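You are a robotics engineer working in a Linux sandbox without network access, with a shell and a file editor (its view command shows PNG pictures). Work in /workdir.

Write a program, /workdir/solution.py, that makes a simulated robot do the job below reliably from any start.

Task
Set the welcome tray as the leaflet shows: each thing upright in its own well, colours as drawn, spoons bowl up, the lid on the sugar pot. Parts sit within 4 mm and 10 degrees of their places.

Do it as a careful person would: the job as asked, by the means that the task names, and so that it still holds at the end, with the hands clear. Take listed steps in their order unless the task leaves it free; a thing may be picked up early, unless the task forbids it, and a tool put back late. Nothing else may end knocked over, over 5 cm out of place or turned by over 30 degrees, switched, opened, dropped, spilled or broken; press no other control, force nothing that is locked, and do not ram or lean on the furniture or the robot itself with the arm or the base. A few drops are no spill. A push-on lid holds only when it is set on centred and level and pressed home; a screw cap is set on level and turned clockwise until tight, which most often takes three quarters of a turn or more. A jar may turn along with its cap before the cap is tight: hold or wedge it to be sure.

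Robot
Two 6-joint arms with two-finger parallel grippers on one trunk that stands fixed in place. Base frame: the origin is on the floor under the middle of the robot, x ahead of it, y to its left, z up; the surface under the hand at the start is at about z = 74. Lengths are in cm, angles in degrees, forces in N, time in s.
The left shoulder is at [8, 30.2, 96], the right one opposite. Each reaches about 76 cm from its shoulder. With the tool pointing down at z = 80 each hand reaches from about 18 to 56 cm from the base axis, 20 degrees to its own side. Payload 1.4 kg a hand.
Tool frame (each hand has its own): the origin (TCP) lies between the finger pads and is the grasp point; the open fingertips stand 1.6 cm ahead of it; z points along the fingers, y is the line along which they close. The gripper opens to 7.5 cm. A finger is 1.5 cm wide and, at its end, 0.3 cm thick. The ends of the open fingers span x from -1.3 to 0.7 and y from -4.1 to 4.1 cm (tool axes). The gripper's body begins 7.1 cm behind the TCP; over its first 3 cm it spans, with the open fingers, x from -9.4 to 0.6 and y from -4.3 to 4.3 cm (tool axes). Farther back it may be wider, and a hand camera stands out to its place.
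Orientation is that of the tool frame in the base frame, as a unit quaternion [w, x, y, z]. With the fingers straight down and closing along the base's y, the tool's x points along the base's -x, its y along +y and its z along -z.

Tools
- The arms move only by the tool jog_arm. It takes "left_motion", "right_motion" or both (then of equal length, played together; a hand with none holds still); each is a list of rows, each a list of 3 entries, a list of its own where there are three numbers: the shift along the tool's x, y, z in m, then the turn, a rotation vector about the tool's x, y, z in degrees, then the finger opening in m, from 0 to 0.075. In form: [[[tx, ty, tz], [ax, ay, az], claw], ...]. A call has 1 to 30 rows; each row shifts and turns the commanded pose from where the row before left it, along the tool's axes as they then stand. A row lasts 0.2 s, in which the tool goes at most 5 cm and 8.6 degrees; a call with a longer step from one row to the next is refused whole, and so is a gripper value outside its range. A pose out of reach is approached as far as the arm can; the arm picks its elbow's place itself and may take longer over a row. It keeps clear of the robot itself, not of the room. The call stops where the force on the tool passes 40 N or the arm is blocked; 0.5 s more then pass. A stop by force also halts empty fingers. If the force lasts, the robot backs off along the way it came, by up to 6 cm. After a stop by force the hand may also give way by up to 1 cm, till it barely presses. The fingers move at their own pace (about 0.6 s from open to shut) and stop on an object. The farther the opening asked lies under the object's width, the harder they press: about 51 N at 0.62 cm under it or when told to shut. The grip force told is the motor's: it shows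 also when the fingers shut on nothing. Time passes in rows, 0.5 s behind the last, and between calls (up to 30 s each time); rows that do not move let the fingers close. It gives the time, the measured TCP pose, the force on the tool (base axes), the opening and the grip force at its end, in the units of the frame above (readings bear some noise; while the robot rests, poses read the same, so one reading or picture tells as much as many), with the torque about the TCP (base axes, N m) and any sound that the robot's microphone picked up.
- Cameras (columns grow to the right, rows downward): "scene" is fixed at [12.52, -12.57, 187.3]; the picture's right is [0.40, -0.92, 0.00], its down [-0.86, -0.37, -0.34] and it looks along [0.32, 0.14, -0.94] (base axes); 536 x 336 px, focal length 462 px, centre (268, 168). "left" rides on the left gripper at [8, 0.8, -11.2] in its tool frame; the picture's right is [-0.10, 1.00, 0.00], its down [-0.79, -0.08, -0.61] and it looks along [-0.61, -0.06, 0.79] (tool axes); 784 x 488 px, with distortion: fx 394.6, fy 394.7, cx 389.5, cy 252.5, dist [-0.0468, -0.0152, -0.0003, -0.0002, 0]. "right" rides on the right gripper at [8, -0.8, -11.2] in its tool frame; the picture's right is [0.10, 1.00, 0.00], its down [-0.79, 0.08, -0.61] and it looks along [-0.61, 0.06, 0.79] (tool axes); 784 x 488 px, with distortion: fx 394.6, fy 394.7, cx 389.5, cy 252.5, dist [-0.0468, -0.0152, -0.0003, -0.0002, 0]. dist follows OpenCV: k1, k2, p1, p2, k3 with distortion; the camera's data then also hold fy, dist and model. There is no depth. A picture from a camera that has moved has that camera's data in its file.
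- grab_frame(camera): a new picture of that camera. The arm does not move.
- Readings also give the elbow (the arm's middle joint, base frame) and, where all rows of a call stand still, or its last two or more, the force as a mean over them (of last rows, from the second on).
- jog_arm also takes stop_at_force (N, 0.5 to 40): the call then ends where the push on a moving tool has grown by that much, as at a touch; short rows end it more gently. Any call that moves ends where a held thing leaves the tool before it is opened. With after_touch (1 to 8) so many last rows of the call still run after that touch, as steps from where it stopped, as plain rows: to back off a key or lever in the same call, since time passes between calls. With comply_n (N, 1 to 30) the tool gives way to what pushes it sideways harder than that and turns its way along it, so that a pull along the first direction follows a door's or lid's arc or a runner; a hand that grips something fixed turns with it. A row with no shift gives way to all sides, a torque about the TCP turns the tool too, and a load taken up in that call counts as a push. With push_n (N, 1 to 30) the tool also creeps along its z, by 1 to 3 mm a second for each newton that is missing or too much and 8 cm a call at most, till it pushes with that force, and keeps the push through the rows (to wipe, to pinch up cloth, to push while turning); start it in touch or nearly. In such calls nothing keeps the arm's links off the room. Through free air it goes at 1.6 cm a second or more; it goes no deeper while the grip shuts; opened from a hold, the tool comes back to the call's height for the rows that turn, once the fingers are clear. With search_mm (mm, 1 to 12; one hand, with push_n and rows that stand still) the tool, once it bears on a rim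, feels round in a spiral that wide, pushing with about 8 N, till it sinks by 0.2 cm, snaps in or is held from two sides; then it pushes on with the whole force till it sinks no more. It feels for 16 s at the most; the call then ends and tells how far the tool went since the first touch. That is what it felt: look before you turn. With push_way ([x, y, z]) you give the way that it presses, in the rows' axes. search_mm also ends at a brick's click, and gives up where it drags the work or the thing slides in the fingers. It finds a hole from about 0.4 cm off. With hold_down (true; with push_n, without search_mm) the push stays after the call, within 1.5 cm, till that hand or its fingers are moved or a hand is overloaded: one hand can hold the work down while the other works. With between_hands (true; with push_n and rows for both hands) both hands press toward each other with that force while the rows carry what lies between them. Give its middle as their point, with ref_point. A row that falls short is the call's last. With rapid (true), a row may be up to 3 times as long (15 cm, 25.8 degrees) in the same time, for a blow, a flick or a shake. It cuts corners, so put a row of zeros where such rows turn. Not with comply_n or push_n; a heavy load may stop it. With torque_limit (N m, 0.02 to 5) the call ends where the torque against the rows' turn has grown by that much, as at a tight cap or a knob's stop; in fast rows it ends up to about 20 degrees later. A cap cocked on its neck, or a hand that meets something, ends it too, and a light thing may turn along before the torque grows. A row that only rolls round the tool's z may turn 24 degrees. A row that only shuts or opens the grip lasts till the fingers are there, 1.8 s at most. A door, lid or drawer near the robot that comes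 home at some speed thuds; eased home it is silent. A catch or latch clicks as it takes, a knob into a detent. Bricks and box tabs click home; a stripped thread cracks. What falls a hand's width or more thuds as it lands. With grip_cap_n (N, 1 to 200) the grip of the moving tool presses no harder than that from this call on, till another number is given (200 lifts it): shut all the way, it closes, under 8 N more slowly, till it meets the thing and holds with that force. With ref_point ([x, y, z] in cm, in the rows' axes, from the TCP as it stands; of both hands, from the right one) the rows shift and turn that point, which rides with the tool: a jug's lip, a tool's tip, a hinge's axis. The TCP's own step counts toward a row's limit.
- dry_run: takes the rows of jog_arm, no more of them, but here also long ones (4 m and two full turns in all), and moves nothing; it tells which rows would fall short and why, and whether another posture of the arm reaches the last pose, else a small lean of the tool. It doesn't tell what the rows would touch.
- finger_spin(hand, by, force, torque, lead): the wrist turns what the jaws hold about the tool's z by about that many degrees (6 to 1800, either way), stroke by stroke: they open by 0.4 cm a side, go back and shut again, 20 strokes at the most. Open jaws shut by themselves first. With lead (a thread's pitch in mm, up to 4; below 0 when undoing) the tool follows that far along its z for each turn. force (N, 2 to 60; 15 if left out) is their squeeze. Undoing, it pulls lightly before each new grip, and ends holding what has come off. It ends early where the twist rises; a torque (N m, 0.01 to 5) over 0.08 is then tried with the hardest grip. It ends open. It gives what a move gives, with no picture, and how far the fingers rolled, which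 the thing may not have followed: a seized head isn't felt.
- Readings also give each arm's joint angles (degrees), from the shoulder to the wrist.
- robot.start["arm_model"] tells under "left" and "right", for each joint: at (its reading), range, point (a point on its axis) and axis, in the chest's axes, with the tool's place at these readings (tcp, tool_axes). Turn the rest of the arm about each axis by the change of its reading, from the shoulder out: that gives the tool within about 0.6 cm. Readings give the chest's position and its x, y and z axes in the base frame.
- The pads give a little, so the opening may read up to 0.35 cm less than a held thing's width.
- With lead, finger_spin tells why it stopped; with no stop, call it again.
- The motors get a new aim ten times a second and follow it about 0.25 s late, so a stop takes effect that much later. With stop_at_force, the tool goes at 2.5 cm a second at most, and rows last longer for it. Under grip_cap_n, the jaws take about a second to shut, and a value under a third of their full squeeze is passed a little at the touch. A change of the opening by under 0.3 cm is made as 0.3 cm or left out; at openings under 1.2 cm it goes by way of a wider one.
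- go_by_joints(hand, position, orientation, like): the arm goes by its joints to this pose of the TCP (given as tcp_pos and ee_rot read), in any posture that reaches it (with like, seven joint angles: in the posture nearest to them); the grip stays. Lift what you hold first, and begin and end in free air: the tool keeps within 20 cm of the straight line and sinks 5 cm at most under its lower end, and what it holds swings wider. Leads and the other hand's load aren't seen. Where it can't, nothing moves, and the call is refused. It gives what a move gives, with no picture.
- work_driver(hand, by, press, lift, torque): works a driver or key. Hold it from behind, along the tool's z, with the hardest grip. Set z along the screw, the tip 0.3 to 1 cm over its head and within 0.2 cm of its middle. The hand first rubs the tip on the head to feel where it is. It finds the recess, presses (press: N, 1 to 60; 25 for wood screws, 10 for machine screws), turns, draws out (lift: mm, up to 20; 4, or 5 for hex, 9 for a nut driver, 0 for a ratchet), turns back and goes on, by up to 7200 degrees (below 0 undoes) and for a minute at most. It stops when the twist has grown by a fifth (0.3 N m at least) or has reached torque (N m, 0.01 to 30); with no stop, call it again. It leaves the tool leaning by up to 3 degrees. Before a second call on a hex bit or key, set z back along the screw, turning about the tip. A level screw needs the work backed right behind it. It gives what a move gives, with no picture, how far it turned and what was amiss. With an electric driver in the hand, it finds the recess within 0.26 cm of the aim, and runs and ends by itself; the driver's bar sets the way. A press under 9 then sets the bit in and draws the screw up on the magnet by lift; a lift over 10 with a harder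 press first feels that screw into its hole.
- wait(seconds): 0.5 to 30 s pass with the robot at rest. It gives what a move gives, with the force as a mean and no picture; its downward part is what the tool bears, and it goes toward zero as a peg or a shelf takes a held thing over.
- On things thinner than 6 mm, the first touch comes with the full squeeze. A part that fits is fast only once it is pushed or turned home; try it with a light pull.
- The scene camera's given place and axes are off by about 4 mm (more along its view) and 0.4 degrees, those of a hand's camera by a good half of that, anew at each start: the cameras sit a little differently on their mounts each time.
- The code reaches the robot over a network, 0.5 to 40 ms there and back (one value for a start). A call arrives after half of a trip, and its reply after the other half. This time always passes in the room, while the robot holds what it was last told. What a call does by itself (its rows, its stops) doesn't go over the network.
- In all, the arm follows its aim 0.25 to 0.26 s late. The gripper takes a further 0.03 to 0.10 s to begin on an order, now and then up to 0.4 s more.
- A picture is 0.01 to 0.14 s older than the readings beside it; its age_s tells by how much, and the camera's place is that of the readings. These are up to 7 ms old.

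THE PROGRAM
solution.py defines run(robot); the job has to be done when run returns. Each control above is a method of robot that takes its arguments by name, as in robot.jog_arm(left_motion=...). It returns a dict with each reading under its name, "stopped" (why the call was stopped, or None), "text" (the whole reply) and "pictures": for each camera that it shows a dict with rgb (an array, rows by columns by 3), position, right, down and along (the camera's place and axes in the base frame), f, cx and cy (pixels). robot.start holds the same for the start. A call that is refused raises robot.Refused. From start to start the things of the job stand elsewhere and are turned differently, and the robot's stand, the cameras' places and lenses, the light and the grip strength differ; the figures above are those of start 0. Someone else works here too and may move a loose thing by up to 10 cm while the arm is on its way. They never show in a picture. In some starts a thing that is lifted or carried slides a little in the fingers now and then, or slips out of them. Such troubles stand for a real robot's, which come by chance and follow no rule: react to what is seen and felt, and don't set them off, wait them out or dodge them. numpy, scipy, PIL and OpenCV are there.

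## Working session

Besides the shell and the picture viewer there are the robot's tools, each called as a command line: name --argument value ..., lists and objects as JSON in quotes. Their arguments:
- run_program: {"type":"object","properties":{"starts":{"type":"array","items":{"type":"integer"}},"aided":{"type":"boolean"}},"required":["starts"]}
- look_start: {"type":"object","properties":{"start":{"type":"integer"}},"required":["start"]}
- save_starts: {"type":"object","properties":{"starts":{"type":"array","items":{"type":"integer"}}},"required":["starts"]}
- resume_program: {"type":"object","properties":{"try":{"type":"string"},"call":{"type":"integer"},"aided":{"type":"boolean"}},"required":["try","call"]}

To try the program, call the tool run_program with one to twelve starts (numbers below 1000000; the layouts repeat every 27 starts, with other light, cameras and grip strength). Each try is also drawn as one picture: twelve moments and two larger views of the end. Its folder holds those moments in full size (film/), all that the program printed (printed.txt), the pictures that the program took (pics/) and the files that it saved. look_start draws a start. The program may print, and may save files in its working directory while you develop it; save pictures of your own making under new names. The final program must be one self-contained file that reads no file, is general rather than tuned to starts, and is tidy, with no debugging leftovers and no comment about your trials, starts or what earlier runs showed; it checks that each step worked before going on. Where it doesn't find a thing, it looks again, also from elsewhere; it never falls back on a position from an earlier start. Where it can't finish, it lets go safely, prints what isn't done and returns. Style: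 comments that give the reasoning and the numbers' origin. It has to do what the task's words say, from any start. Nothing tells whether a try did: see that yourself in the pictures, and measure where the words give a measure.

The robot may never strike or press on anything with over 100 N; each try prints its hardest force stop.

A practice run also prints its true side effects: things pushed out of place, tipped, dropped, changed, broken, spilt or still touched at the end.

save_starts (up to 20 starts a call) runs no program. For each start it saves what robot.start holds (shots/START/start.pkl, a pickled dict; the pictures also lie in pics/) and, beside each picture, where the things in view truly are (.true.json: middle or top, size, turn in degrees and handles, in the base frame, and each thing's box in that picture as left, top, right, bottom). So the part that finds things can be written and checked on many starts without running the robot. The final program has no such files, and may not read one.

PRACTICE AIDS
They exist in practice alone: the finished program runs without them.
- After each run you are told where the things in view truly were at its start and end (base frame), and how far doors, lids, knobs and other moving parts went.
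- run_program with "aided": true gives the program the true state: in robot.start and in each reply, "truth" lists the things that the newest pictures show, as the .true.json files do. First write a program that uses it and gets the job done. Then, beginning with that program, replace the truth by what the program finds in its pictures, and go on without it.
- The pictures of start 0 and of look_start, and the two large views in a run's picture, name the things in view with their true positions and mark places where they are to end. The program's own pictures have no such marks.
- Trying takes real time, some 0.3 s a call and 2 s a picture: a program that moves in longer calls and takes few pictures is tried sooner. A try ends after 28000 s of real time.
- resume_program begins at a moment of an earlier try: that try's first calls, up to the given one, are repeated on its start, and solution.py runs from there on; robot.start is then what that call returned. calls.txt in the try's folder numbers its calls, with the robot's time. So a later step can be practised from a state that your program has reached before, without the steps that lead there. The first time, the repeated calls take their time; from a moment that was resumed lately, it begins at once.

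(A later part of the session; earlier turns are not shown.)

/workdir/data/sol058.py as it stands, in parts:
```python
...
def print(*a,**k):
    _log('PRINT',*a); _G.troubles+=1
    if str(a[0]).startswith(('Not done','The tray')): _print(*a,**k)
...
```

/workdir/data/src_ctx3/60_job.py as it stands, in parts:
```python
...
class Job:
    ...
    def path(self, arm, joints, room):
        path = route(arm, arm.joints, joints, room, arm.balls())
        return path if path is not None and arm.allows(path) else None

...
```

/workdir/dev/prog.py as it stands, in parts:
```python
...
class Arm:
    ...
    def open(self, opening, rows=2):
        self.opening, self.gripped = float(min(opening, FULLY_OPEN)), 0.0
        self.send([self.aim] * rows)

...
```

```bash
cd /workdir; sed -n '1,60p;225,330p' src/60_job.py
```

```text
# ------------------------------------------------------------------------------------- the job

PRESS = 0.5             # how far the aim leads when setting down: about 2.5 N
PINCH = 9.0             # N; a grip so light that the card can turn into line with it


class Job:
    def __init__(self, robot):
        self.robot, self.rng = robot, np.random.default_rng(0)
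        # Till the tray is found, it is taken to stand in the middle of where it may.
        self.arms = [Arm(robot, name, shift(-48, 12)) for name in ("right", "left")]
        self.arms[0].other, self.arms[1].other = self.arms[::-1]
        self.things = []
        self.amiss = None                   # where something went wrong, till that place has been looked over

    # ---- what is known

    @property
    def missing(self):
        names = [sort_of(step) for step in STEPS]
        for thing in self.things:
            names.remove(thing.name)
        return names

    @property
    def undone(self):
        return [step for step in STEPS if not self.placed(step)]

    def placed(self, step):
        """The thing that fulfils a step.  A cup's well is round, so its handle needs a check of its own."""
        return next((t for t in self.things if t.seat == step and (t.name != "cup" or angle_between(t.pose[:3, 0], -X) < 6)), None)

    def at_rest(self, *without):
        return [t for t in self.things if t not in without and all(t is not arm.load for arm in self.arms)]

    def blockers(self, *without):
        return FIXED + [b for thing in self.at_rest(*without) for b in thing.blockers()]

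    def room(self, *without, blind=False):
        """What the hands must keep clear of.  `blind` allows for the tallest thing at any spot."""
        prisms = [prism(*PLATFORM[:2], PLATFORM[2] + 1.5, self.arms[0].base), prism(*MAT, MAT_Z), prism(*TRAY, TRAY_Z),
                  prism(*RACK, RACK_Z), prism(*CLOTHS)]
        prisms += [p for thing in self.at_rest(*without) for p in thing.prisms()]
        return Obstacles(prisms + [prism(*TABLE, 87.0)] * blind)

    def lose(self, thing):
        self.things.remove(thing)
        self.amiss = thing.centre

    # ---- travelling

    def go(self, arm, joints, room):
        path = route(arm, arm.joints, joints, room, arm.balls())
        if path is None or not arm.allows(path):
            return False
        arm.follow(path)
        return True

        """Whether a thing is seen where the hand is going; raises Trouble if it or a neighbour is gone."""
        near = [other for other in self.at_rest(thing) if not other.seat and np.linalg.norm(other.centre - thing.centre) < 12]
        found = {other: self.confirm(other, views) for other in [thing] + near}
        for other, there in found.items():
            if there is False:
                raise Trouble(f"the {other.name} is not where it was")
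        return found[thing]

    def call_witness(self, arm):
        """Brings the other arm's camera to where it sees the held thing from a second side, if it can.

        The hand's own camera rides with the thing, so it tells little about its distance and its swivel.
        """
        other = arm.other
        other.opening = FULLY_OPEN
        points = apply(arm.tool @ arm.hold, arm.load.kind.points[:30])
        centre = points.mean(0)
        joints, cameras = self.perches(other, 6000)
        free = other.lens.free_mask(other.mount, FULLY_OPEN, margin=15)

        def framed(spots):
            return lookup(free, other.lens.project((spots - cameras[:, None, :3, 3]) @ cameras[:, :3, :3])).mean(1)

        # The thing has to be in the picture now and once it is down, and so should be some landmarks.
        rays = centre - cameras[:, :3, 3]
        parallax = np.linalg.norm(np.cross(unit(rays), unit(centre - (arm.tool @ arm.mount)[:3, 3])), axis=1)
        area = np.maximum(-unit(rays) @ (arm.tool @ arm.hold)[:3, :3] @ arm.load.kind.areas.T, 0).sum(1)
        merit = (framed(np.r_[points, points - 4.5 * Z]) ** 8 * np.clip(framed(LANDMARKS[::20, :3]), 0.05, 0.3) * area
                 * (parallax / np.maximum(np.linalg.norm(rays, axis=1), 25)) ** 2)
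        merit[np.argsort(-merit)[500:]] = 0
        # The working arm needs room to rise, too.
        work = np.array([arm.raised(arm.joints, height) for height in (-5, 0, 4, 8)])
        busy, likely = np.vstack([arm.bulk(q) for q in work[1::2]]), np.nonzero(merit)[0]
        blockers = [(PLATE, arm.base, 0.8)] + arm.fingers() + [b for b in self.blockers() if np.linalg.norm(b[1][:2, 3] - centre[:2]) < 14]
        for k, gap in zip(likely, other.apart(joints[likely], work)):
            eye = cameras[k, :3, 3]
            hidden = (np.linalg.norm(np.cross(busy[:, None, :3] - eye, unit(points - eye)), axis=-1) < busy[:, 3:]).any(0)
            for solid, pose, grow in blockers if gap > 3 else ():
                hidden |= solid.hides(pose, eye, points, grow)
            merit[k] *= (gap > 3) * max(0.8 - hidden.mean(), 0) ** 2
        self.perch(other, joints, merit)

    def look_on(self):
        """Views by the arms that are at work."""
        return [arm.look(self.blockers()) for arm in self.arms if not arm.parked]

    def view_load(self, arm):
        """Views in which the fingers are not masked out, and all that may hide the thing between them."""
        views = [view.without([]) for view in self.look_on()]
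        for view in views:
            view.free = view.with_fingers
        return views, self.blockers() + arm.fingers() + arm.other.fingers()

    def check_load(self, arm, bumped=False):
        """Looks, and measures how the thing lies between the fingers; gives whether it has slid.

        A thing that has `bumped` on a rim has likely swivelled, so less evidence is asked for that.
        """
        views, blockers = self.view_load(arm)
        thing, tool, before = arm.load, arm.tool, arm.hold
        axes = np.kron(np.eye(2), tool[:3, :3])

        def fit(hold, slide, swivel):
            """The pads fix the thing across them; it may slide between them and swivel about their axis."""
            carry = lever(apply(tool @ hold, thing.kind.middle) - apply(tool, PAD)) @ axes
            doubt = carry @ spread((slide, 0.05, slide), (1, swivel, 1)) @ carry.T
            pose, _, share = fit_outline(thing.kind, tool @ hold, doubt, views, blockers, 0.5)
            return share, inv(tool) @ pose

        def slid(slides, swivels, hinge=0):
            x, z, swivel = grid(slides, slides, swivels).T
            return shift(PAD[0] + x, 0, PAD[2] + z) @ turn(X, hinge) @ turn(Y, swivel) @ shift(*-PAD) @ before

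        def bordered(holds):
            pinched = (holds @ shift(z=10.5))[:, 2, 3] < FINGER[0, 0] + 0.1
            return holds[np.argmax(pinched * border_contrast(tool @ holds, views[arm is self.arms[0]]))]

        # The outline is easily mistaken for an edge inside it, such as that of a bright top.
        if thing.name == "card" and len(views) > 1:
            # A card that is pinched by its very top may hinge there, but that needs good evidence.
            fits = [fit(bordered(slid(np.arange(-1.2, 1.3, 0.15), np.arange(-10, 11), hinge)), 0.1, 1.5) for hinge in range(-4, 5, 2)]
            thing.share, hold = max(fits, key=lambda result: result[0] - abs(result[1][1, 3]) / 4)
        else:
            starts = [before @ shift(z=up) for up in (0, 0.4, -0.4)] + list(slid([0], [-18, -9, 9, 18])) * bumped
            fits = [fit(start, *((0.2, 3) if len(views) > 1 else (0.04, 0.5))) for start in starts]
            handicaps = [0, 0.15, 0.15] + [0.05 if len(views) > 1 else 0.2] * 4
            thing.share, hold = fits[np.argmax([share - handicap for (share, _), handicap in zip(fits, handicaps)])]
        if thing.share < 0.8:
            holds = slid(np.arange(-1.5, 1.6, 0.5), np.arange(-42, 43, 7))
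            likeliest = holds[np.argsort(-support(thing.kind, tool @ holds, views, 200)[0])[:4]]
            # A capsule may also have been mistaken end for end.
            flipped = [end_for_end(thing.kind, before)] * ("capsule" in thing.name)
            share, other = max((fit(start, 0.4, 6) for start in [before, *likeliest, *flipped]), key=lambda result: result[0])
            if share > max(thing.share + 0.3 / len(views), 0.5):
                thing.share, hold = share, other
        if thing.kind.dotted and (dots := dot_contrast(thing.kind, tool @ hold, views, blockers)) < 0.5:
            share, other = fit(end_for_end(thing.kind, hold), 0.3, 3)
            if dot_contrast(thing.kind, tool @ other, views, blockers) > max(dots + 0.6, 0.3):
                thing.share, hold = share, other
        if thing.share > 0.3:
            arm.hold = hold
        thing.pose = tool @ arm.hold
        change = between(shift(*-PAD) @ before, shift(*-PAD) @ arm.hold)
        return np.linalg.norm(change[:3]) > 0.7 or np.linalg.norm(change[3:]) > 6

    # ---- handling
```

```bash
cd /workdir; sed -n '330,514p;583,790p' src/60_job.py
```

```text
    # ---- handling

    def plans(self, step, tried):
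        """Plans for a step, the cheapest first; after them plans that clear a neighbour out of the way."""
        goal = SEATS[step][0].copy()
        if step == "lid":
            goal[:2, 3] = (goal[:2, 3] + self.placed("pot").pose[:2, 3]) / 2
        things = [t for t in self.things if t.name == sort_of(step) and not (t.seat in STEPS and t.seat != step)]
        in_the_well = [t for t in self.at_rest(self.placed("pot")) if np.linalg.norm(t.centre[:2] - goal[:2, 3]) < 3 and t.seat in (None, step)]
        if any(t in things for t in in_the_well):
            things = [t for t in things if t in in_the_well]
        elif in_the_well:
            yield self.clearing(in_the_well[0], in_the_well[0], tried)
        yield from sorted((Plan(t, [goal], step, self.arms, self.room(t), tried) for t in things), key=lambda plan: plan.cost)
        for thing in things:
            near = sorted((t for t in self.at_rest(thing) if t.kind.stands and np.linalg.norm(t.centre - thing.centre) < 14),
                          key=lambda t: np.linalg.norm(t.centre - thing.centre) + 6 * bool(t.seat))[:5]
            for group in [[other] for other in near] + [near]:
                if np.isfinite(Plan(thing, [goal], step, self.arms, self.room(thing, *group), tried).cost):
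                    yield from (self.clearing(other, thing, tried) for other in group)

    def clearing(self, other, thing, tried):
        """A plan that stands another thing well away from one that it hinders."""
        spots = [pose for pose in resting_places(other, self.room()) if pose[2, 2] > 0.9 and np.linalg.norm(pose[:3, 3] - thing.centre) > 13]
        return Plan(other, spots[:40], None, self.arms, self.room(other), tried)

    def first_move(self, plan):
        """The rows of the plan's best first move whose ends the arm is really allowed to reach, if any."""
        for _ in range(25):
            if not np.isfinite(plan.cost):
                break
            take, leave = plan.first_move()
            arm = self.arms[take["arm"]]
            self.park(arm.other)
            for row in (take, leave):
                over = arm.raised(row["joints"], 6)
                path = route(arm, arm.joints, over, plan.room, hand_balls(plan.grips["span"][take["grip"]] + TAKE))
                if path is None or not arm.allows(np.vstack([path, np.linspace(over, row["joints"], 4)])):
                    plan.forbid(row)
                    break
            else:
                return take, leave
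        return None

    def widest(self, tool, thing, least):
        """An opening for the fingers round a thing: up to 1 cm more than the least, where there is room."""
        openings = np.minimum(least + np.array([0, 0.35, 0.7, 1.0]), FULLY_OPEN)
        gaps = self.room(thing).clearance(np.array([tool] * 4), hand_balls(openings))
        return openings[gaps >= np.minimum((openings - least) / 2 + 0.4, gaps[0])].max()

    def approach(self, arm, thing, pose, grip):
        """Brings the open hand over a thing, measuring it on the way; gives the tool's pose for the grip."""
        tool, before = pose @ grip["tool"], thing.pose
        arm.opening = self.widest(tool, thing, grip["span"] + TAKE)
        clear = headroom(tool, thing, 0.9)
        # The first look is from above the tallest thing, in case one has been moved here.
        views = []
        for height in (max(MAT_Z + 9 - tool[2, 3], clear) + 3, clear):
            if not self.go(arm, arm.raised(arm.solve(tool), height), self.room()):
                raise Trouble(f"no way to the {thing.name}")
            views.append(arm.look(self.blockers()))
            # From here the card is seen edge-on and a cup's handle hardly at all; once seated they are known better.
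            if thing.name in ("card", "cup") and thing.seat:
                continue
            seen = self.review(thing, views)
            tool = thing.pose @ inv(before) @ pose @ grip["tool"]
            gap = self.room(thing).clearance(tool[None], hand_balls(grip["span"] + TAKE))[0]
            if arm.slack(arm.solve(tool)) < 0 or gap < 0.02 or np.linalg.norm(between(before, thing.pose)[3:]) > 15:
                raise Trouble(f"the {thing.name} needs another grip")
            if not (seen or thing.seat or thing.doubted or height > clear):
                thing.doubted = True
                self.confirm(thing, self.watch(thing.centre, 6, 3))
                raise Trouble(f"the {thing.name} had to be looked at from elsewhere")
        return tool

    def pick(self, arm, thing, tool, grip):
        """Grips a thing and lifts it off."""
        up, clear = way_up(tool), headroom(tool, thing, 0.6)
        arm.opening = self.widest(tool, thing, grip["span"] + TAKE)
        for height in (clear, min(clear - 0.3, 0.8), 0):
            arm.glide(shift(*height * up) @ tool)
        for allowed in (0.12, 0.25, 0.4):
            if np.linalg.norm(between(tool, arm.tool)[:3]) > allowed:
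                arm.glide(tool)
        if np.linalg.norm(between(tool, arm.tool)[:3]) > 0.6:
            self.lose(thing)
            raise Trouble(f"the fingers met something at the {thing.name}")
        gripping = arm.tool
        arm.shut(PINCH if thing.name == "card" else squeeze(thing))
        # The pads give by up to 0.35 cm; a card that stands askew between them keeps them apart.
        if not max(grip["width"] - 0.6, 0.04) < arm.width < grip["width"] + (0.9 if thing.name == "card" else 0.35):
            self.lose(thing)
            raise Trouble(f"the fingers shut at {arm.width:.1f} cm on the {thing.name}")
        # The fingers have centred the thing and squared it with their pads; the hand sinks a little while they shut.
        planned = inv(grip["tool"])
        found = inv(gripping if thing.name == "card" else arm.tool) @ tool @ planned
        arm.hold = nudge(planned, between(planned, found) * (1, 0, 1, 0, 1, 0))
        arm.load, arm.gripped, thing.seat, thing.doubted = thing, grip["width"], None, False
        if thing.kind.stands:
            self.lift(arm, 3)
        else:
            self.draw_out(arm)

    def lift(self, arm, by):
        """Lifts the held thing straight up, and makes sure that it has come free."""
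        target = shift(z=by) @ arm.tool
        arm.glide(target, touching=True)
        if arm.tool[2, 3] < target[2, 3] - 1:
            arm.relax()
            self.draw_out(arm)

    @staticmethod
    def draw_out(arm):
        """Lifts a thing out of a narrow slot.

        Slanting fingers wring its top toward the robot, which jams it like a drawer; so the wrist
        leans outward, by no more than it takes for the thing to come a little.  Between these
        pulls the lightly pinched card leans as far as the slot lets it.  Thus it is in line with
        the pads before it is free, and doesn't snap out of them.
        """
        joints, start, pull = arm.joints, arm.tool, 0.5

        def haul(by, tilt):
            tool = arm.pose_at(arm.raised(joints, (to_column(arm.joints) - to_column(joints))[2] + by))
            arm.glide(swung(tool, tilt - tilt_of(tool)), touching=True)

        while arm.tool[2, 3] < start[2, 3] + 2.2:
            if pull > 3:
                arm.open(arm.gripped + TAKE)
                arm.glide(start, touching=True)
                raise Trouble(f"the {arm.load.name} is stuck")
            if arm.width > arm.gripped + 0.02:
                haul(0.3, tilt_of(arm.tool) - 2)
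            settled = arm.tool
            for lead in np.arange(0, 11, 1.5):
                haul(pull, tilt_of(settled) + lead)
                if arm.tool[2, 3] > settled[2, 3] + 0.15:
                    break
            else:
                pull += 0.3
        arm.shut(squeeze(arm.load))

    def set_down(self, arm, target, depth):
        """Lowers the held thing to a pose that lies `depth` below a rim.

        True if it got there, False if it doesn't go in, None if it has slid in the fingers.
        """
        def off():
            return (arm.tool @ arm.hold)[:3, 3] - target[:3, 3]

        def bring(height, touching=False):
            arm.glide(shift(*aside, height) @ target @ inv(arm.hold), 0.6, touching)

        def sink():
            """Goes down till the thing stalls, most gently at the rim and the floor; true if at the floor."""
            for _ in range(8):
                height = off()[2]
                bring(height - PRESS * (1 if min(height, abs(height - depth)) < 0.5 else 2), touching=True)
                if off()[2] > height - 0.15:
                    break
            return off()[2] < (depth / 2 if depth else 0.9)

        # An error of measurement would spoil every attempt alike, so the later ones aim a little aside.
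        for attempt, aside in enumerate(((0, 0), (0, 0), (0.25, 0), (-0.12, 0.22), (-0.12, -0.22))):
            if self.check_load(arm, bumped=attempt > 0):
                return None
            # What can't be made out between the fingers is rather set down in the open and taken anew.
            if depth and arm.load.kind.stands and arm.load.share < 0.4:
                return False
            for height in (1, 0.5, 0.25) if depth else (1,):
                bring(depth + height)
            bring(depth - PRESS, touching=True)
            down = sink()
            if depth and not down:
                arm.stir(0.4)
                down = sink()
            if down and not depth:
                return True
            if down:
                self.check_load(arm)
                if np.linalg.norm(np.maximum(off(), (-np.inf, -np.inf, 0))) < 0.45 and angle_between((arm.tool @ arm.hold)[:3, 2], Z) < 8:
                    return True
            self.lift(arm, depth + 1.8 - off()[2])
        return False

    def stand_up(self, arm, seat, tilt):
        """Raises the caught card and lets it sink by its own weight; true if it has.

        Let go while it leans, the wedged card would flick out of the fingers.  So it hinges in the
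        lightest pinch till it is upright, and the fingers slide a centimetre down on it meanwhile.
        """
        arm.relax()
        arm.shut(3)
        (home, depth), start, flat = SEATS[seat], arm.tool, arm.width
        # A grip on very little card passes for an empty one and stays hard; then the fingers have to be a fork.
        if arm.reply[arm.name + "_finger_force"] > 20:
            arm.open(1.2)
        pinch = apply(start, 1.1 * Z)
        radius = (pinch - apply(home, (depth - 0.2) * Z)) * (1, 0, 1)
        # The soft wrist stays 2 degrees behind.
        rise, swing = angle_between(radius, Z) + 2, tilt - tilt_of(start)
        for part in np.linspace(0, 1, 8)[1:]:
            spot = pinch - radius + apply(turn(Y, part * rise), radius - (0.2 + 0.8 * part) * unit(radius))
            arm.glide(shift(*spot) @ turn(Y, -part * swing) @ shift(*-pinch) @ start, 0.5, touching=True)
        arm.relax()
        # If its foot has stayed in the slot, the card now pries the fingers apart by over 0.05 mm a degree.
        if arm.width < flat + 0.005 * tilt:
            return False
        arm.hold = arm.hold @ shift(z=apply(inv(arm.hold), FINGER[0, 0] * Z)[2] - CARD_PINCH + 1.1)
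        # If it doesn't sink, 3.4 cm of the card stand askew between the fingers.
        arm.open(max(0.6 + 3.4 * np.tan(np.radians(tilt)), 1.5))
        for lean, height in ((0, 0.2), (-4, 0.1), (0, 0)):
            arm.glide(shift(z=height) @ askew(seat, tilt, lean) @ inv(arm.hold), 0.5)
        arm.load.pose = SEATS[seat][0]
        seen = examine("card", arm.load.pose, *self.view_load(arm), 0.9)
        if not (seen.seat and seen.share > PLAIN):
            return False
        arm.hold = inv(arm.tool) @ seen.pose
        return True

    def release(self, arm, least):
        """Opens the fingers and takes them up off the thing."""
        thing = arm.load
        thing.pose = arm.tool @ arm.hold
        arm.relax()
        arm.open(self.widest(arm.tool, thing, least))
        arm.load = None
        tool = arm.tool
        clear = headroom(tool, thing, 1.5)
        arm.glide(shift(*min(clear, 3) * way_up(tool)) @ tool)
        arm.rise(max(clear - 3, 0) + 2)

    def deliver(self, arm, plan, opening):
        """Sets the held thing down at the best place that takes it."""
        thing, failed = arm.load, set()
        for attempt in range(10):
            try:
                self.park(arm.other)
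                targets = [t for t in plan.targets(arm, opening, self.room()) if t[2] not in failed]
                for target, joints, place in targets[:30]:
                    seat = plan.seats.get(place)
                    depth = SEATS[seat][1] if seat else 0
                    if self.go(arm, arm.raised(joints, depth + 3), self.room()):
                        break
                else:
                    failed.update(t[2] for t in targets[:30])
                    continue
                try_to(self.call_witness, arm)
                if thing.name == "card" and seat:
                    arrived = self.slot_in(arm, seat, angle_between(target[:3, 2], Z))
                else:
                    arrived = self.set_down(arm, target, depth)
            except Trouble as trouble:
                if not arm.gripped:
                    raise
                print(trouble)
                arm.rise(3)
                arrived = False
            if arrived:
                thing.seat = seat
                self.release(arm, opening)
                # A cup's heading takes views from several sides.
                self.confirm(thing, self.watch(thing.centre, 6, 4) if thing.name == "cup" else self.look_on())
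                self.park(arm.other)
                return
            if arrived is False:
                print(f"the {thing.name} does not go down there")
                self.amiss = target[:3, 3]
                # A flat thing that is laid down can't be picked up again, so it is rather tried anew.
                if thing.kind.stands or attempt % 3 == 2:
                    failed.add(place)
        raise Trouble(f"no way to set the {thing.name} down")

    def recover(self):
        """Brings the hands up and empty; what they still hold is first lowered till it rests on something."""
        upper, lower = sorted(self.arms, key=lambda arm: (bool(arm.load), -arm.tool[2, 3]))
        for action, arm in ((self.withdraw, upper), (self.park, upper), (self.ground, lower), (self.withdraw, lower)):
            try_to(action, arm)

    def ground(self, arm):
        for _ in range(30 if arm.load and arm.gripped else 0):
            height = arm.tool[2, 3]
            arm.glide(shift(z=-1) @ arm.tool, touching=True)
            if arm.tool[2, 3] > height - 0.3:
                break

    def withdraw(self, arm):
        if arm.load:
            arm.load.pose = arm.tool @ arm.hold
            self.lose(arm.load)
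            arm.load = None
        if arm.opening == 0:
            arm.open(arm.width + 1.2)
        if arm.tool[2, 3] < 89:
            arm.rise(90 - arm.tool[2, 3])

    def advance(self, step, tried):
        """Makes one move toward a step; False if there is none to be made."""
        for plan in self.plans(step, tried):
            rows = self.first_move(plan)
            if rows:
                arm, grip = self.arms[rows[0]["arm"]], plan.grips[rows[0]["grip"]]
                try:
                    tool = self.approach(arm, plan.thing, plan.poses[rows[0]["pose"]], grip)
                finally:
                    tried.append(rows[0])
                tried.append(rows[1])
                self.pick(arm, plan.thing, tool, grip)
                self.deliver(arm, plan, grip["span"] + RELEASE)
                return True
        return False

    def fulfil(self, step):
        """Works on a step till it is done, for twelve moves at most."""
        tried, searches = [], 0
        for _ in range(12):
            try:
                if self.amiss is not None:
                    self.search()
                if self.placed(step):
                    return
                if not self.advance(step, tried):
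                    print(f"{step}: nothing found that can be moved there")
                    if searches == 2:
                        return
                    searches += 1
                    # What seems out of reach may be mismeasured or mistaken.
                    for thing in [t for t in self.things if t.name == sort_of(step) and not t.seat]:
                        self.lose(thing)
                    self.search()
            except Trouble as trouble:
                print(f"{step}: {trouble}")
                self.recover()

    def work(self):
        self.locate_tray()
        self.survey()
        for _ in range(3):
            for step in STEPS:
                if step != "lid" or self.placed("pot"):
                    self.fulfil(step)
            views = self.watch(np.zeros(2), 17, 4)
            for thing in self.at_rest():
                self.confirm(thing, views)
            if not self.undone:
                return


def squeeze(thing):
    """The grip's force: light cartons bear 20 N; the spoon and the card get twice that, lest they swivel."""
    return 20.0 if thing.kind.stands else 40.0


def headroom(tool, thing, gap):
    """How far the tool has to rise for its fingertips to clear a thing's top by a gap."""
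    return apply(thing.pose, thing.kind.hull.corners)[:, 2].max() + gap - apply(tool, FINGER[0, 0] * Z)[2]


def try_to(action, *arguments):
    """Does something whose failure must not keep the rest from being done."""
    try:
        action(*arguments)
    except Trouble as trouble:
        print(trouble)


def run(robot):
    job = Job(robot)
    try_to(job.work)
    job.recover()
    for arm in job.arms:
        try_to(job.park, arm)
    print("Not done: " + ", ".join(job.undone) if job.undone else "The tray is set.")
```

```bash
cd /workdir; cmp solution.py data/sol061.py && echo same; grep -n "slipped" src/*.py; sed -n '/def glide/,/def stir/p' src/50_arm.py; sed -n '/def jog/,/def /p' src/50_arm.py | head -60
```

```text
same
src/50_arm.py:104:        self.gripped = 0.0                  # the opening at which it is held; 0 once it has slipped out
src/50_arm.py:199:                raise Trouble(f"the {self.load.name} slipped out of the fingers")
    def glide(self, target, pace=1.2, touching=False):
        """Moves the tool straight to a pose near by, leading each joint by its lag.

        Against something in the way it presses with about 0.5 N for each millimetre left to go.
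        """
        here, times = self.tool, np.linspace(0, 1, 7)[1:]
        path = self.read + self.travel_to([nudge(here, t * between(here, target)) for t in times])
        lead = LAG * np.clip((path[-1] - self.read) / 0.05, -1, 1)
        push = self.aim - np.clip(self.aim, self.read - LAG, self.read + LAG)
        self.send(self.paced(path + lead + np.outer(1 - times, push), pace))
        if not touching:
            self.trim(0.5)

    def stir(self, radius):
```

```bash
cd /workdir; sed -n '90,300p' src/50_arm.py
```

```text
        self.foot_in_base = shift(6, 30 * SIDE[name], 96)
        self.calibration = Calibration(base @ self.foot_in_base)
        self.play = np.zeros(6)
        self.reply = robot.start
        self.read = self.aim = self.to_joints(self.reading())
        self.dragged = self.aim             # where friction alone would have left the joints
        self.width = self.opening = min(robot.start[name + "_width"], FULLY_OPEN)
        picture = robot.start["pictures"][name]
        self.lens = Lens(picture)
        self.given_mount = inv(self.reading()) @ camera_pose(picture)
        self.mount = self.given_mount       # the camera's true pose on the fingers' frame
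        self.mat_rgb = None
        self.load = None                    # the thing in the hand
        self.hold = None                    # its pose in the tool's frame
        self.gripped = 0.0                  # the opening at which it is held; 0 once it has slipped out
        self.parked = False
        self.other = None                   # the other arm

    def reading(self):
        w, x, y, z = self.reply[self.name + "_ee_rot"]
        m = shift(*self.reply[self.name + "_tcp_pos"])
        m[:3, :3] = Rotation.from_quat([x, y, z, w]).as_matrix()
        return m

    def to_joints(self, tool_in_base):
        return inverse(inv(self.foot_in_base) @ tool_in_base)

    def note(self, read):
        """Takes a new joint reading.  Backlash changes sides within 0.3 degrees of travel."""
        if np.isfinite(read).all():
            self.play = np.clip(self.play + (read - self.read) / 0.3, -1, 1)
            self.calibration.moved(read - self.read)
            self.read = read

    @property
    def base(self):
        """The pose of the robot's base, midway between where the two arms' calibrations put it."""
        own, other = (arm.calibration.foot @ inv(arm.foot_in_base) for arm in (self, self.other))
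        return nudge(own, between(own, other) / 2)

    @property
    def flange(self):
        """From the end of the kinematic chain to the fingers' frame."""
        return self.calibration.mount_error @ self.given_mount @ inv(self.mount)

    @property
    def tool(self):
        return self.calibration.predict(self.read, self.play, self.given_mount)[0] @ inv(self.mount)

    @property
    def joints(self):
        return self.read + self.calibration.joint_error(self.read, self.play)

    def pose_at(self, q):
        return self.calibration.foot @ forward(q)[6] @ self.flange

    def solve(self, tools):
        return inverse(inv(self.calibration.foot) @ tools @ inv(self.flange))

    @property
    def stops(self):
        """The joints' lowest and highest angles; the true ones and the readings both have to keep within the ranges."""
        offset = self.calibration.state[Calibration.OFFSET]
        return JOINT_LOW + np.maximum(offset, 0), JOINT_HIGH + np.minimum(offset, 0)

    def slack(self, q):
        """Degrees to the nearest joint stop; -inf beyond reach."""
        low, high = self.stops
        return np.nan_to_num(np.minimum(q - low, high - q).min(-1), nan=-np.inf)

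    def within_reach(self, column):
        """Joint angles for column coordinates; the wrist is drawn in and tilted where it has to be."""
        low, high = self.stops
        column, reach = np.array(column), np.hypot(*to_column(low + 1)[1:3])
        column[..., 1] = np.minimum(column[..., 1], np.sqrt(np.maximum(reach ** 2 - column[..., 2] ** 2, 0)))
        q = from_column(column)
        q[..., 3] = np.clip(q[..., 3], low[3] + 1, high[3] - 1)
        return q

    def raised(self, q, by):
        return self.within_reach(to_column(q) + (0, 0, by, 0, 0, 0))

    def for_motors(self, q):
        return q - self.calibration.joint_error(q, self.play)

    def rows(self, aims):
        tools = forward(np.vstack([self.aim, aims]))[6]
        steps = inv(tools[:-1]) @ tools[1:]
        spins = Rotation.from_matrix(steps[:, :3, :3]).as_rotvec(degrees=True)
        return {self.name + "_motion": [[(s[:3, 3] / 100).tolist(), r.tolist(), self.opening / 100]
                                        for s, r in zip(steps, spins)]}

    def send(self, aims, **options):
        """Plays motor aims, one a row; raises Trouble if the arm was stopped or has lost its load."""
        self.parked, aims = False, np.array(aims)
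        for _ in range(12):
            try:
                self.reply = self.robot.jog_arm(**self.rows(aims[:30]), **options)
            except self.robot.Refused as refusal:
                raise Trouble(f"the {self.name} arm refuses: {refusal}") from refusal
            self.width, stopped = self.reply[self.name + "_width"], self.reply["stopped"] or ""
            self.dragged = functools.reduce(lambda q, aim: np.clip(q, aim - LAG, aim + LAG), aims[:30], self.read)
            self.note(self.to_joints(self.reading()))
            self.aim = self.read if stopped else aims[:30][-1]
            # The robot also says so when a thing only shifts, as the card does when it snaps into line.
            gone = "left the tool" in stopped
            least = 0.04 if self.gripped < 1 else self.gripped - 0.6 if gone else 0.3
            if self.gripped and self.width < least:
                self.gripped = 0.0
                raise Trouble(f"the {self.load.name} slipped out of the fingers")
            if gone:
                aims = self.paced(aims[np.linalg.norm(aims - self.read, axis=1).argmin():], 1.0)
            elif stopped:
                raise Trouble(f"the {self.name} arm {stopped}")
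            elif not len(aims := aims[30:]):
                return
        raise Trouble(f"the {self.name} arm keeps stopping")

    def trim(self, most):
        """After a move through free air, half of the miss is put down to sag and drift, which last."""
        miss = np.clip(between(*forward([self.dragged, self.read])[6]), -most, most)
        aim = inverse(nudge(forward(self.aim)[6], miss - np.clip(miss / 2, -0.25, 0.25)))
        self.aim = aim if np.isfinite(aim).all() else self.aim

    def paced(self, aims, pace):
        """Rows along a dense path of motor aims, of `pace` cm or 7.5 degrees at most.

        They start gently and end more gently still, so that the soft arm comes to rest without swinging.
        """
        aims = np.vstack([self.aim, aims])
        tools = forward(aims)[6]
        steps = inv(tools[:-1]) @ tools[1:]
        spin = np.degrees(Rotation.from_matrix(steps[:, :3, :3]).magnitude())
        time = np.r_[0, np.cumsum(np.maximum(np.linalg.norm(steps[:, :3, 3], axis=1) / pace, spin / 7.5) + 1e-6)]
        for count in itertools.count(2):
            k = np.arange(count)
            ticks = np.cumsum(np.minimum(np.minimum((k + 1) / 2.5, ((count - k) / 3.5) ** 1.5), 1))
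            if ticks[-1] >= time[-1]:
                ticks = np.r_[ticks / ticks[-1], 1] * time[-1]
                return np.stack([np.interp(ticks, time, column) for column in aims.T], 1)

    def follow(self, path, pace=4.0):
        """Travels along a dense path of joint angles."""
        self.send(self.paced(self.for_motors(path), pace))
        # Sag explains a centimetre; beyond that the controller has held the arm back, or it leans on something.
        if np.linalg.norm(forward(self.aim)[6][:3, 3] - forward(self.read)[6][:3, 3]) > 2:
            if "out of reach" not in self.reply["text"]:
                self.relax()
            self.aim = self.read
            raise Trouble(f"the {self.name} arm fell short")
        self.trim(np.inf)

    def rise(self, by):
        self.follow(np.linspace(self.joints, self.raised(self.joints, by), 8), 2.0)

    def travel_to(self, poses):
        """By how much the motors have to turn for the tool to go from where it is to these poses."""
        path = self.solve(np.array([self.tool, *poses]))
        if self.slack(path[1:]).min() < -4 or not np.isfinite(path).all():
            raise Trouble(f"the {self.name} arm does not reach there")
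        return self.for_motors(path[1:]) - self.for_motors(path[0])

    def glide(self, target, pace=1.2, touching=False):
        """Moves the tool straight to a pose near by, leading each joint by its lag.

        Against something in the way it presses with about 0.5 N for each millimetre left to go.
        """
        here, times = self.tool, np.linspace(0, 1, 7)[1:]
        path = self.read + self.travel_to([nudge(here, t * between(here, target)) for t in times])
        lead = LAG * np.clip((path[-1] - self.read) / 0.05, -1, 1)
        push = self.aim - np.clip(self.aim, self.read - LAG, self.read + LAG)
        self.send(self.paced(path + lead + np.outer(1 - times, push), pace))
        if not touching:
            self.trim(0.5)

    def stir(self, radius):
        """Circles about the present aim, so that a thing pressed on a rim finds the opening."""
        angles = np.radians(np.arange(0, 481, 40))
        radii = radius * np.minimum(np.minimum(angles, angles[::-1]) / 1.2, 1)
        self.send(self.aim + self.travel_to(shift(radii * np.cos(angles), radii * np.sin(angles)) @ self.tool))

    def relax(self):
        """Takes off whatever push the arm exerts; friction keeps it where it is."""
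        self.send(self.paced([self.read], 1.0))

    def open(self, opening, rows=2):
        self.opening, self.gripped = float(min(opening, FULLY_OPEN)), 0.0
        self.send([self.aim] * rows)

    def shut(self, force):
        self.opening = 0.0
        self.send([self.aim] * 4, grip_cap_n=force)

    def allows(self, path):
        """Whether the controller, which keeps the arm off the robot itself, would follow this path."""
        aims = self.paced(self.for_motors(path), 2.5)
        aims = aims[np.unique(np.linspace(0, len(aims) - 1, 30).round().astype(int))]
        try:
            return "fall short" not in self.robot.dry_run(**self.rows(aims))["text"]
        except self.robot.Refused:
            return False

    def off_platform(self, q, balls):
        """The room between the hand and the foot plate as the controller sees it, which goes by the readings."""
        points = apply(self.foot_in_base @ forward(self.for_motors(q))[6], balls[..., :3])
        return ((abs(points) - (PLATFORM[0][1], PLATFORM[1][1], PLATFORM[2])).max(-1) - balls[..., 3]).min(-1)

    def balls(self):
        """Balls that cover the hand and what it holds."""
        balls = hand_balls(max(self.width, self.opening))
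        if self.load:
```

```bash
cd /workdir; ls runs/061_start114 runs/061_start114/pics | head -30; sed -n '1,12p' runs/061_start114/calls.txt; ls runs/061_start114/pics | wc -l; wc -l runs/061_start114/calls.txt; cat dev/off.py; cat runs/061_start114/pics/937_right.json
```

```text
runs/061_start114:
calls.txt
film
film.png
pics
printed.txt
solution.py

runs/061_start114/pics:
000_left.json
000_left.png
000_right.json
000_right.png
000_scene.json
000_scene.png
006_right.json
006_right.png
009_right.json
009_right.png
013_right.json
013_right.png
016_right.json
016_right.png
020_right.json
020_right.png
023_right.json
023_right.png
027_right.json
027_right.png
030_right.json
1 1.4 s dry_run
2 4.5 s jog_arm
3 4.6 s dry_run
4 9.7 s jog_arm
5 9.7 s grab_frame
6 11.5 s dry_run
7 13.8 s jog_arm
8 13.9 s grab_frame
9 14.3 s dry_run
10 20.8 s jog_arm
11 20.8 s grab_frame
12 21.1 s dry_run
992
2111 runs/061_start114/calls.txt
# offline replay of a tidy run's pictures
import json,glob,os,sys,numpy as np,cv2,pickle
sys.path.insert(0,'/workdir/dev')
import prog as P
from scipy.spatial.transform import Rotation
np.set_printoptions(precision=2,suppress=True,linewidth=200)
def pic(f):
    p=json.load(open(f[:-4]+'.json')); p['rgb']=np.ascontiguousarray(cv2.imread(f)[...,::-1]); return p
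def replay(run,upto=10**9,only=None):
    d=f'/workdir/runs/{run}/pics/'
    fs=sorted(glob.glob(d+'*.png'),key=lambda f:int(os.path.basename(f).split('_')[0]))
    s=pickle.load(open('/workdir/runs/058_start24/log.pkl','rb'))[2]
    mounts={}
    s['pictures']={k:{**v,'rgb':cv2.imdecode(v['rgb'],1)} for k,v in s['pictures'].items()}
    class R:
        start=s; Refused=KeyError; next=None
        def grab_frame(self,camera): return {'pictures':{camera:self.next}}
    r=R(); J=P.Job(r)
    s['pictures']['scene']=pic(d+'000_scene.png')
    J.locate_tray()
    for a in J.arms:
        a.lens=P.Lens(pic(d+f'000_{a.name}.png'))
    views=[]
    for f in fs:
        n,name=os.path.basename(f)[:-4].split('_'); n=int(n)
        if n==0 or name=='scene' or n>upto or (only and not only(n)): continue
        a=J.arms[name=='left']; o=a.other
        o.read=P.from_column([50,27,27,80,0,0])*(P.SIDE[o.name],1,1,1,1,1)
        r.next=pic(f); v=a.look(P.FIXED); v.n=n; v.name=name; views.append(v)
    return J,views
{"position": [53.11, 2.31, 101.59], "right": [0.8949, 0.0324, 0.4453], "down": [-0.1512, -0.9165, 0.3705], "along": [0.4201, -0.3988, -0.8152], "f": 394.6, "cx": 389.5, "cy": 252.5, "fy": 394.7, "dist": [-0.0468, -0.0152, -0.0003, -0.0002, 0], "model": "radial", "age_s": 0.038}
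```

```bash
cd /workdir; awk '$4!="dry_run"{n++; print n, $0}' runs/061_start114/calls.txt | awk '$1>=868 && $1<=952'
```

```text
868 1134 1682.5 s jog_arm
869 1135 1684.1 s jog_arm
870 1136 1685.9 s jog_arm
871 1137 1689.0 s jog_arm
872 1138 1690.5 s jog_arm
873 1139 1690.5 s grab_frame
874 1140 1690.7 s grab_frame
875 1141 1693.1 s jog_arm
876 1142 1694.2 s jog_arm
877 1143 1696.1 s jog_arm
878 1144 1697.6 s jog_arm
879 1145 1697.6 s grab_frame
880 1146 1697.8 s grab_frame
881 1148 1704.4 s jog_arm
882 1152 1707.4 s jog_arm
883 1153 1707.4 s grab_frame
884 1155 1709.9 s jog_arm
885 1156 1709.9 s grab_frame
886 1157 1711.7 s jog_arm
887 1158 1713.2 s jog_arm
888 1159 1714.5 s jog_arm
889 1160 1717.2 s jog_arm
890 1161 1719.1 s jog_arm
891 1163 1722.8 s jog_arm
892 1165 1730.3 s jog_arm
893 1166 1730.3 s grab_frame
894 1167 1730.6 s grab_frame
895 1168 1733.9 s jog_arm
896 1169 1735.3 s jog_arm
897 1170 1736.6 s jog_arm
898 1171 1738.3 s jog_arm
899 1172 1739.6 s jog_arm
900 1173 1741.2 s jog_arm
901 1174 1742.3 s jog_arm
902 1175 1742.3 s grab_frame
903 1176 1742.5 s grab_frame
904 1177 1744.9 s jog_arm
905 1178 1746.0 s jog_arm
906 1179 1748.0 s jog_arm
907 1180 1749.5 s jog_arm
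908 1181 1749.5 s grab_frame
909 1182 1749.7 s grab_frame
910 1184 1756.4 s jog_arm
911 1186 1761.8 s jog_arm
912 1190 1766.6 s jog_arm
913 1191 1766.6 s grab_frame
914 1193 1769.0 s jog_arm
915 1194 1769.0 s grab_frame
916 1195 1771.1 s jog_arm
917 1196 1772.7 s jog_arm
918 1197 1774.0 s jog_arm
919 1198 1776.7 s jog_arm
920 1199 1778.6 s jog_arm
921 1201 1781.5 s jog_arm
922 1203 1788.6 s jog_arm
923 1204 1788.6 s grab_frame
924 1205 1788.7 s grab_frame
925 1206 1791.9 s jog_arm
926 1207 1793.2 s jog_arm
927 1208 1794.3 s jog_arm
928 1209 1795.9 s jog_arm
929 1210 1797.6 s jog_arm
930 1211 1798.7 s jog_arm
931 1212 1798.7 s grab_frame
932 1213 1798.8 s grab_frame
933 1214 1801.0 s jog_arm
934 1215 1801.9 s jog_arm
935 1216 1803.8 s jog_arm
936 1217 1805.3 s jog_arm
937 1218 1805.3 s grab_frame
938 1219 1805.4 s grab_frame
939 1221 1811.4 s jog_arm
940 1225 1814.9 s jog_arm
941 1226 1814.9 s grab_frame
942 1228 1816.9 s jog_arm
943 1229 1816.9 s grab_frame
944 1230 1818.7 s jog_arm
945 1231 1820.0 s jog_arm
946 1232 1821.3 s jog_arm
947 1233 1822.5 s jog_arm
948 1234 1825.2 s jog_arm
949 1235 1827.1 s jog_arm
950 1237 1833.8 s jog_arm
951 1239 1839.7 s jog_arm
952 1240 1839.7 s grab_frame
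```

```bash
cd /workdir; python - <<'E'
import glob,os
calls=[l.split() for l in open('runs/061_start114/calls.txt')]
g=[(int(c[0]),float(c[1])) for c in calls if c[3]=='grab_frame']
ps=sorted((int(os.path.basename(f).split('_')[0]),os.path.basename(f)) for f in glob.glob('runs/061_start114/pics/*.png'))
ps=[p for p in ps if p[0]>0]
print(len(g),len(ps))
for a,b in zip(g,ps):
    if 800<b[0]<960: print(a,b)
E
```

```text
493 493
(749, 1113.6) (801, '801_left.png')
(757, 1124.2) (809, '809_right.png')
(758, 1124.3) (810, '810_left.png')
(763, 1131.1) (815, '815_right.png')
(764, 1131.2) (816, '816_left.png')
(771, 1140.2) (823, '823_right.png')
(774, 1142.2) (826, '826_right.png')
(821, 1215.0) (875, '875_right.png')
(822, 1215.2) (876, '876_left.png')
(830, 1232.2) (884, '884_right.png')
(831, 1232.3) (885, '885_left.png')
(845, 1258.5) (899, '899_right.png')
(846, 1258.7) (900, '900_left.png')
(856, 1277.1) (910, '910_right.png')
(857, 1277.3) (911, '911_left.png')
(882, 1315.0) (937, '937_right.png')
(883, 1315.1) (938, '938_left.png')
(894, 1332.7) (949, '949_right.png')
(897, 1334.8) (952, '952_right.png')
(900, 1338.0) (955, '955_right.png')
(903, 1340.7) (958, '958_right.png')
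```

```bash
cd /workdir; sed -n '855,896p' runs/061_start114/calls.txt | tr '\n' ';'; echo; cd dev; python - <<'E'
import cv2,vz
fs=['899_right','910_right','937_right','900_left','911_left','938_left']
ims=[cv2.imread(f'/workdir/runs/061_start114/pics/{f}.png')[...,::-1] for f in fs]
cr=[im[0:280,260:520] for im in ims[:3]]+[im[40:320,40:300] for im in ims[3:]]
cr=[cv2.resize((255*(c/255.)**0.6).astype('uint8'),None,fx=2.5,fy=2.5,interpolation=cv2.INTER_CUBIC) for c in cr]
import numpy as np
cv2.imwrite('/tmp/a.png',np.vstack([np.hstack(cr[:3]),np.hstack(cr[3:])])[...,::-1])
E
```

```text
855 1277.1 s jog_arm;856 1277.1 s grab_frame;857 1277.3 s grab_frame;858 1279.8 s jog_arm;859 1281.1 s jog_arm;860 1282.8 s jog_arm;861 1284.3 s jog_arm;862 1285.9 s jog_arm;863 1287.4 s jog_arm;864 1288.9 s jog_arm;865 1290.4 s jog_arm;866 1291.9 s jog_arm;867 1293.0 s jog_arm;868 1294.4 s jog_arm;869 1295.7 s jog_arm;870 1297.0 s jog_arm;871 1298.3 s jog_arm;872 1300.2 s jog_arm;873 1301.3 s jog_arm;874 1302.6 s jog_arm;875 1303.9 s jog_arm;876 1305.1 s jog_arm;877 1306.4 s jog_arm;878 1307.5 s jog_arm;879 1309.3 s jog_arm;880 1310.7 s jog_arm;881 1315.0 s jog_arm;882 1315.0 s grab_frame;883 1315.1 s grab_frame;884 1318.7 s jog_arm;885 1320.2 s jog_arm;886 1322.4 s jog_arm;887 1323.6 s jog_arm;888 1323.6 s dry_run;889 1327.9 s jog_arm;890 1329.0 s jog_arm;891 1330.3 s jog_arm;892 1330.4 s dry_run;893 1332.7 s jog_arm;894 1332.7 s grab_frame;895 1332.9 s dry_run;896 1334.8 s jog_arm;
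```

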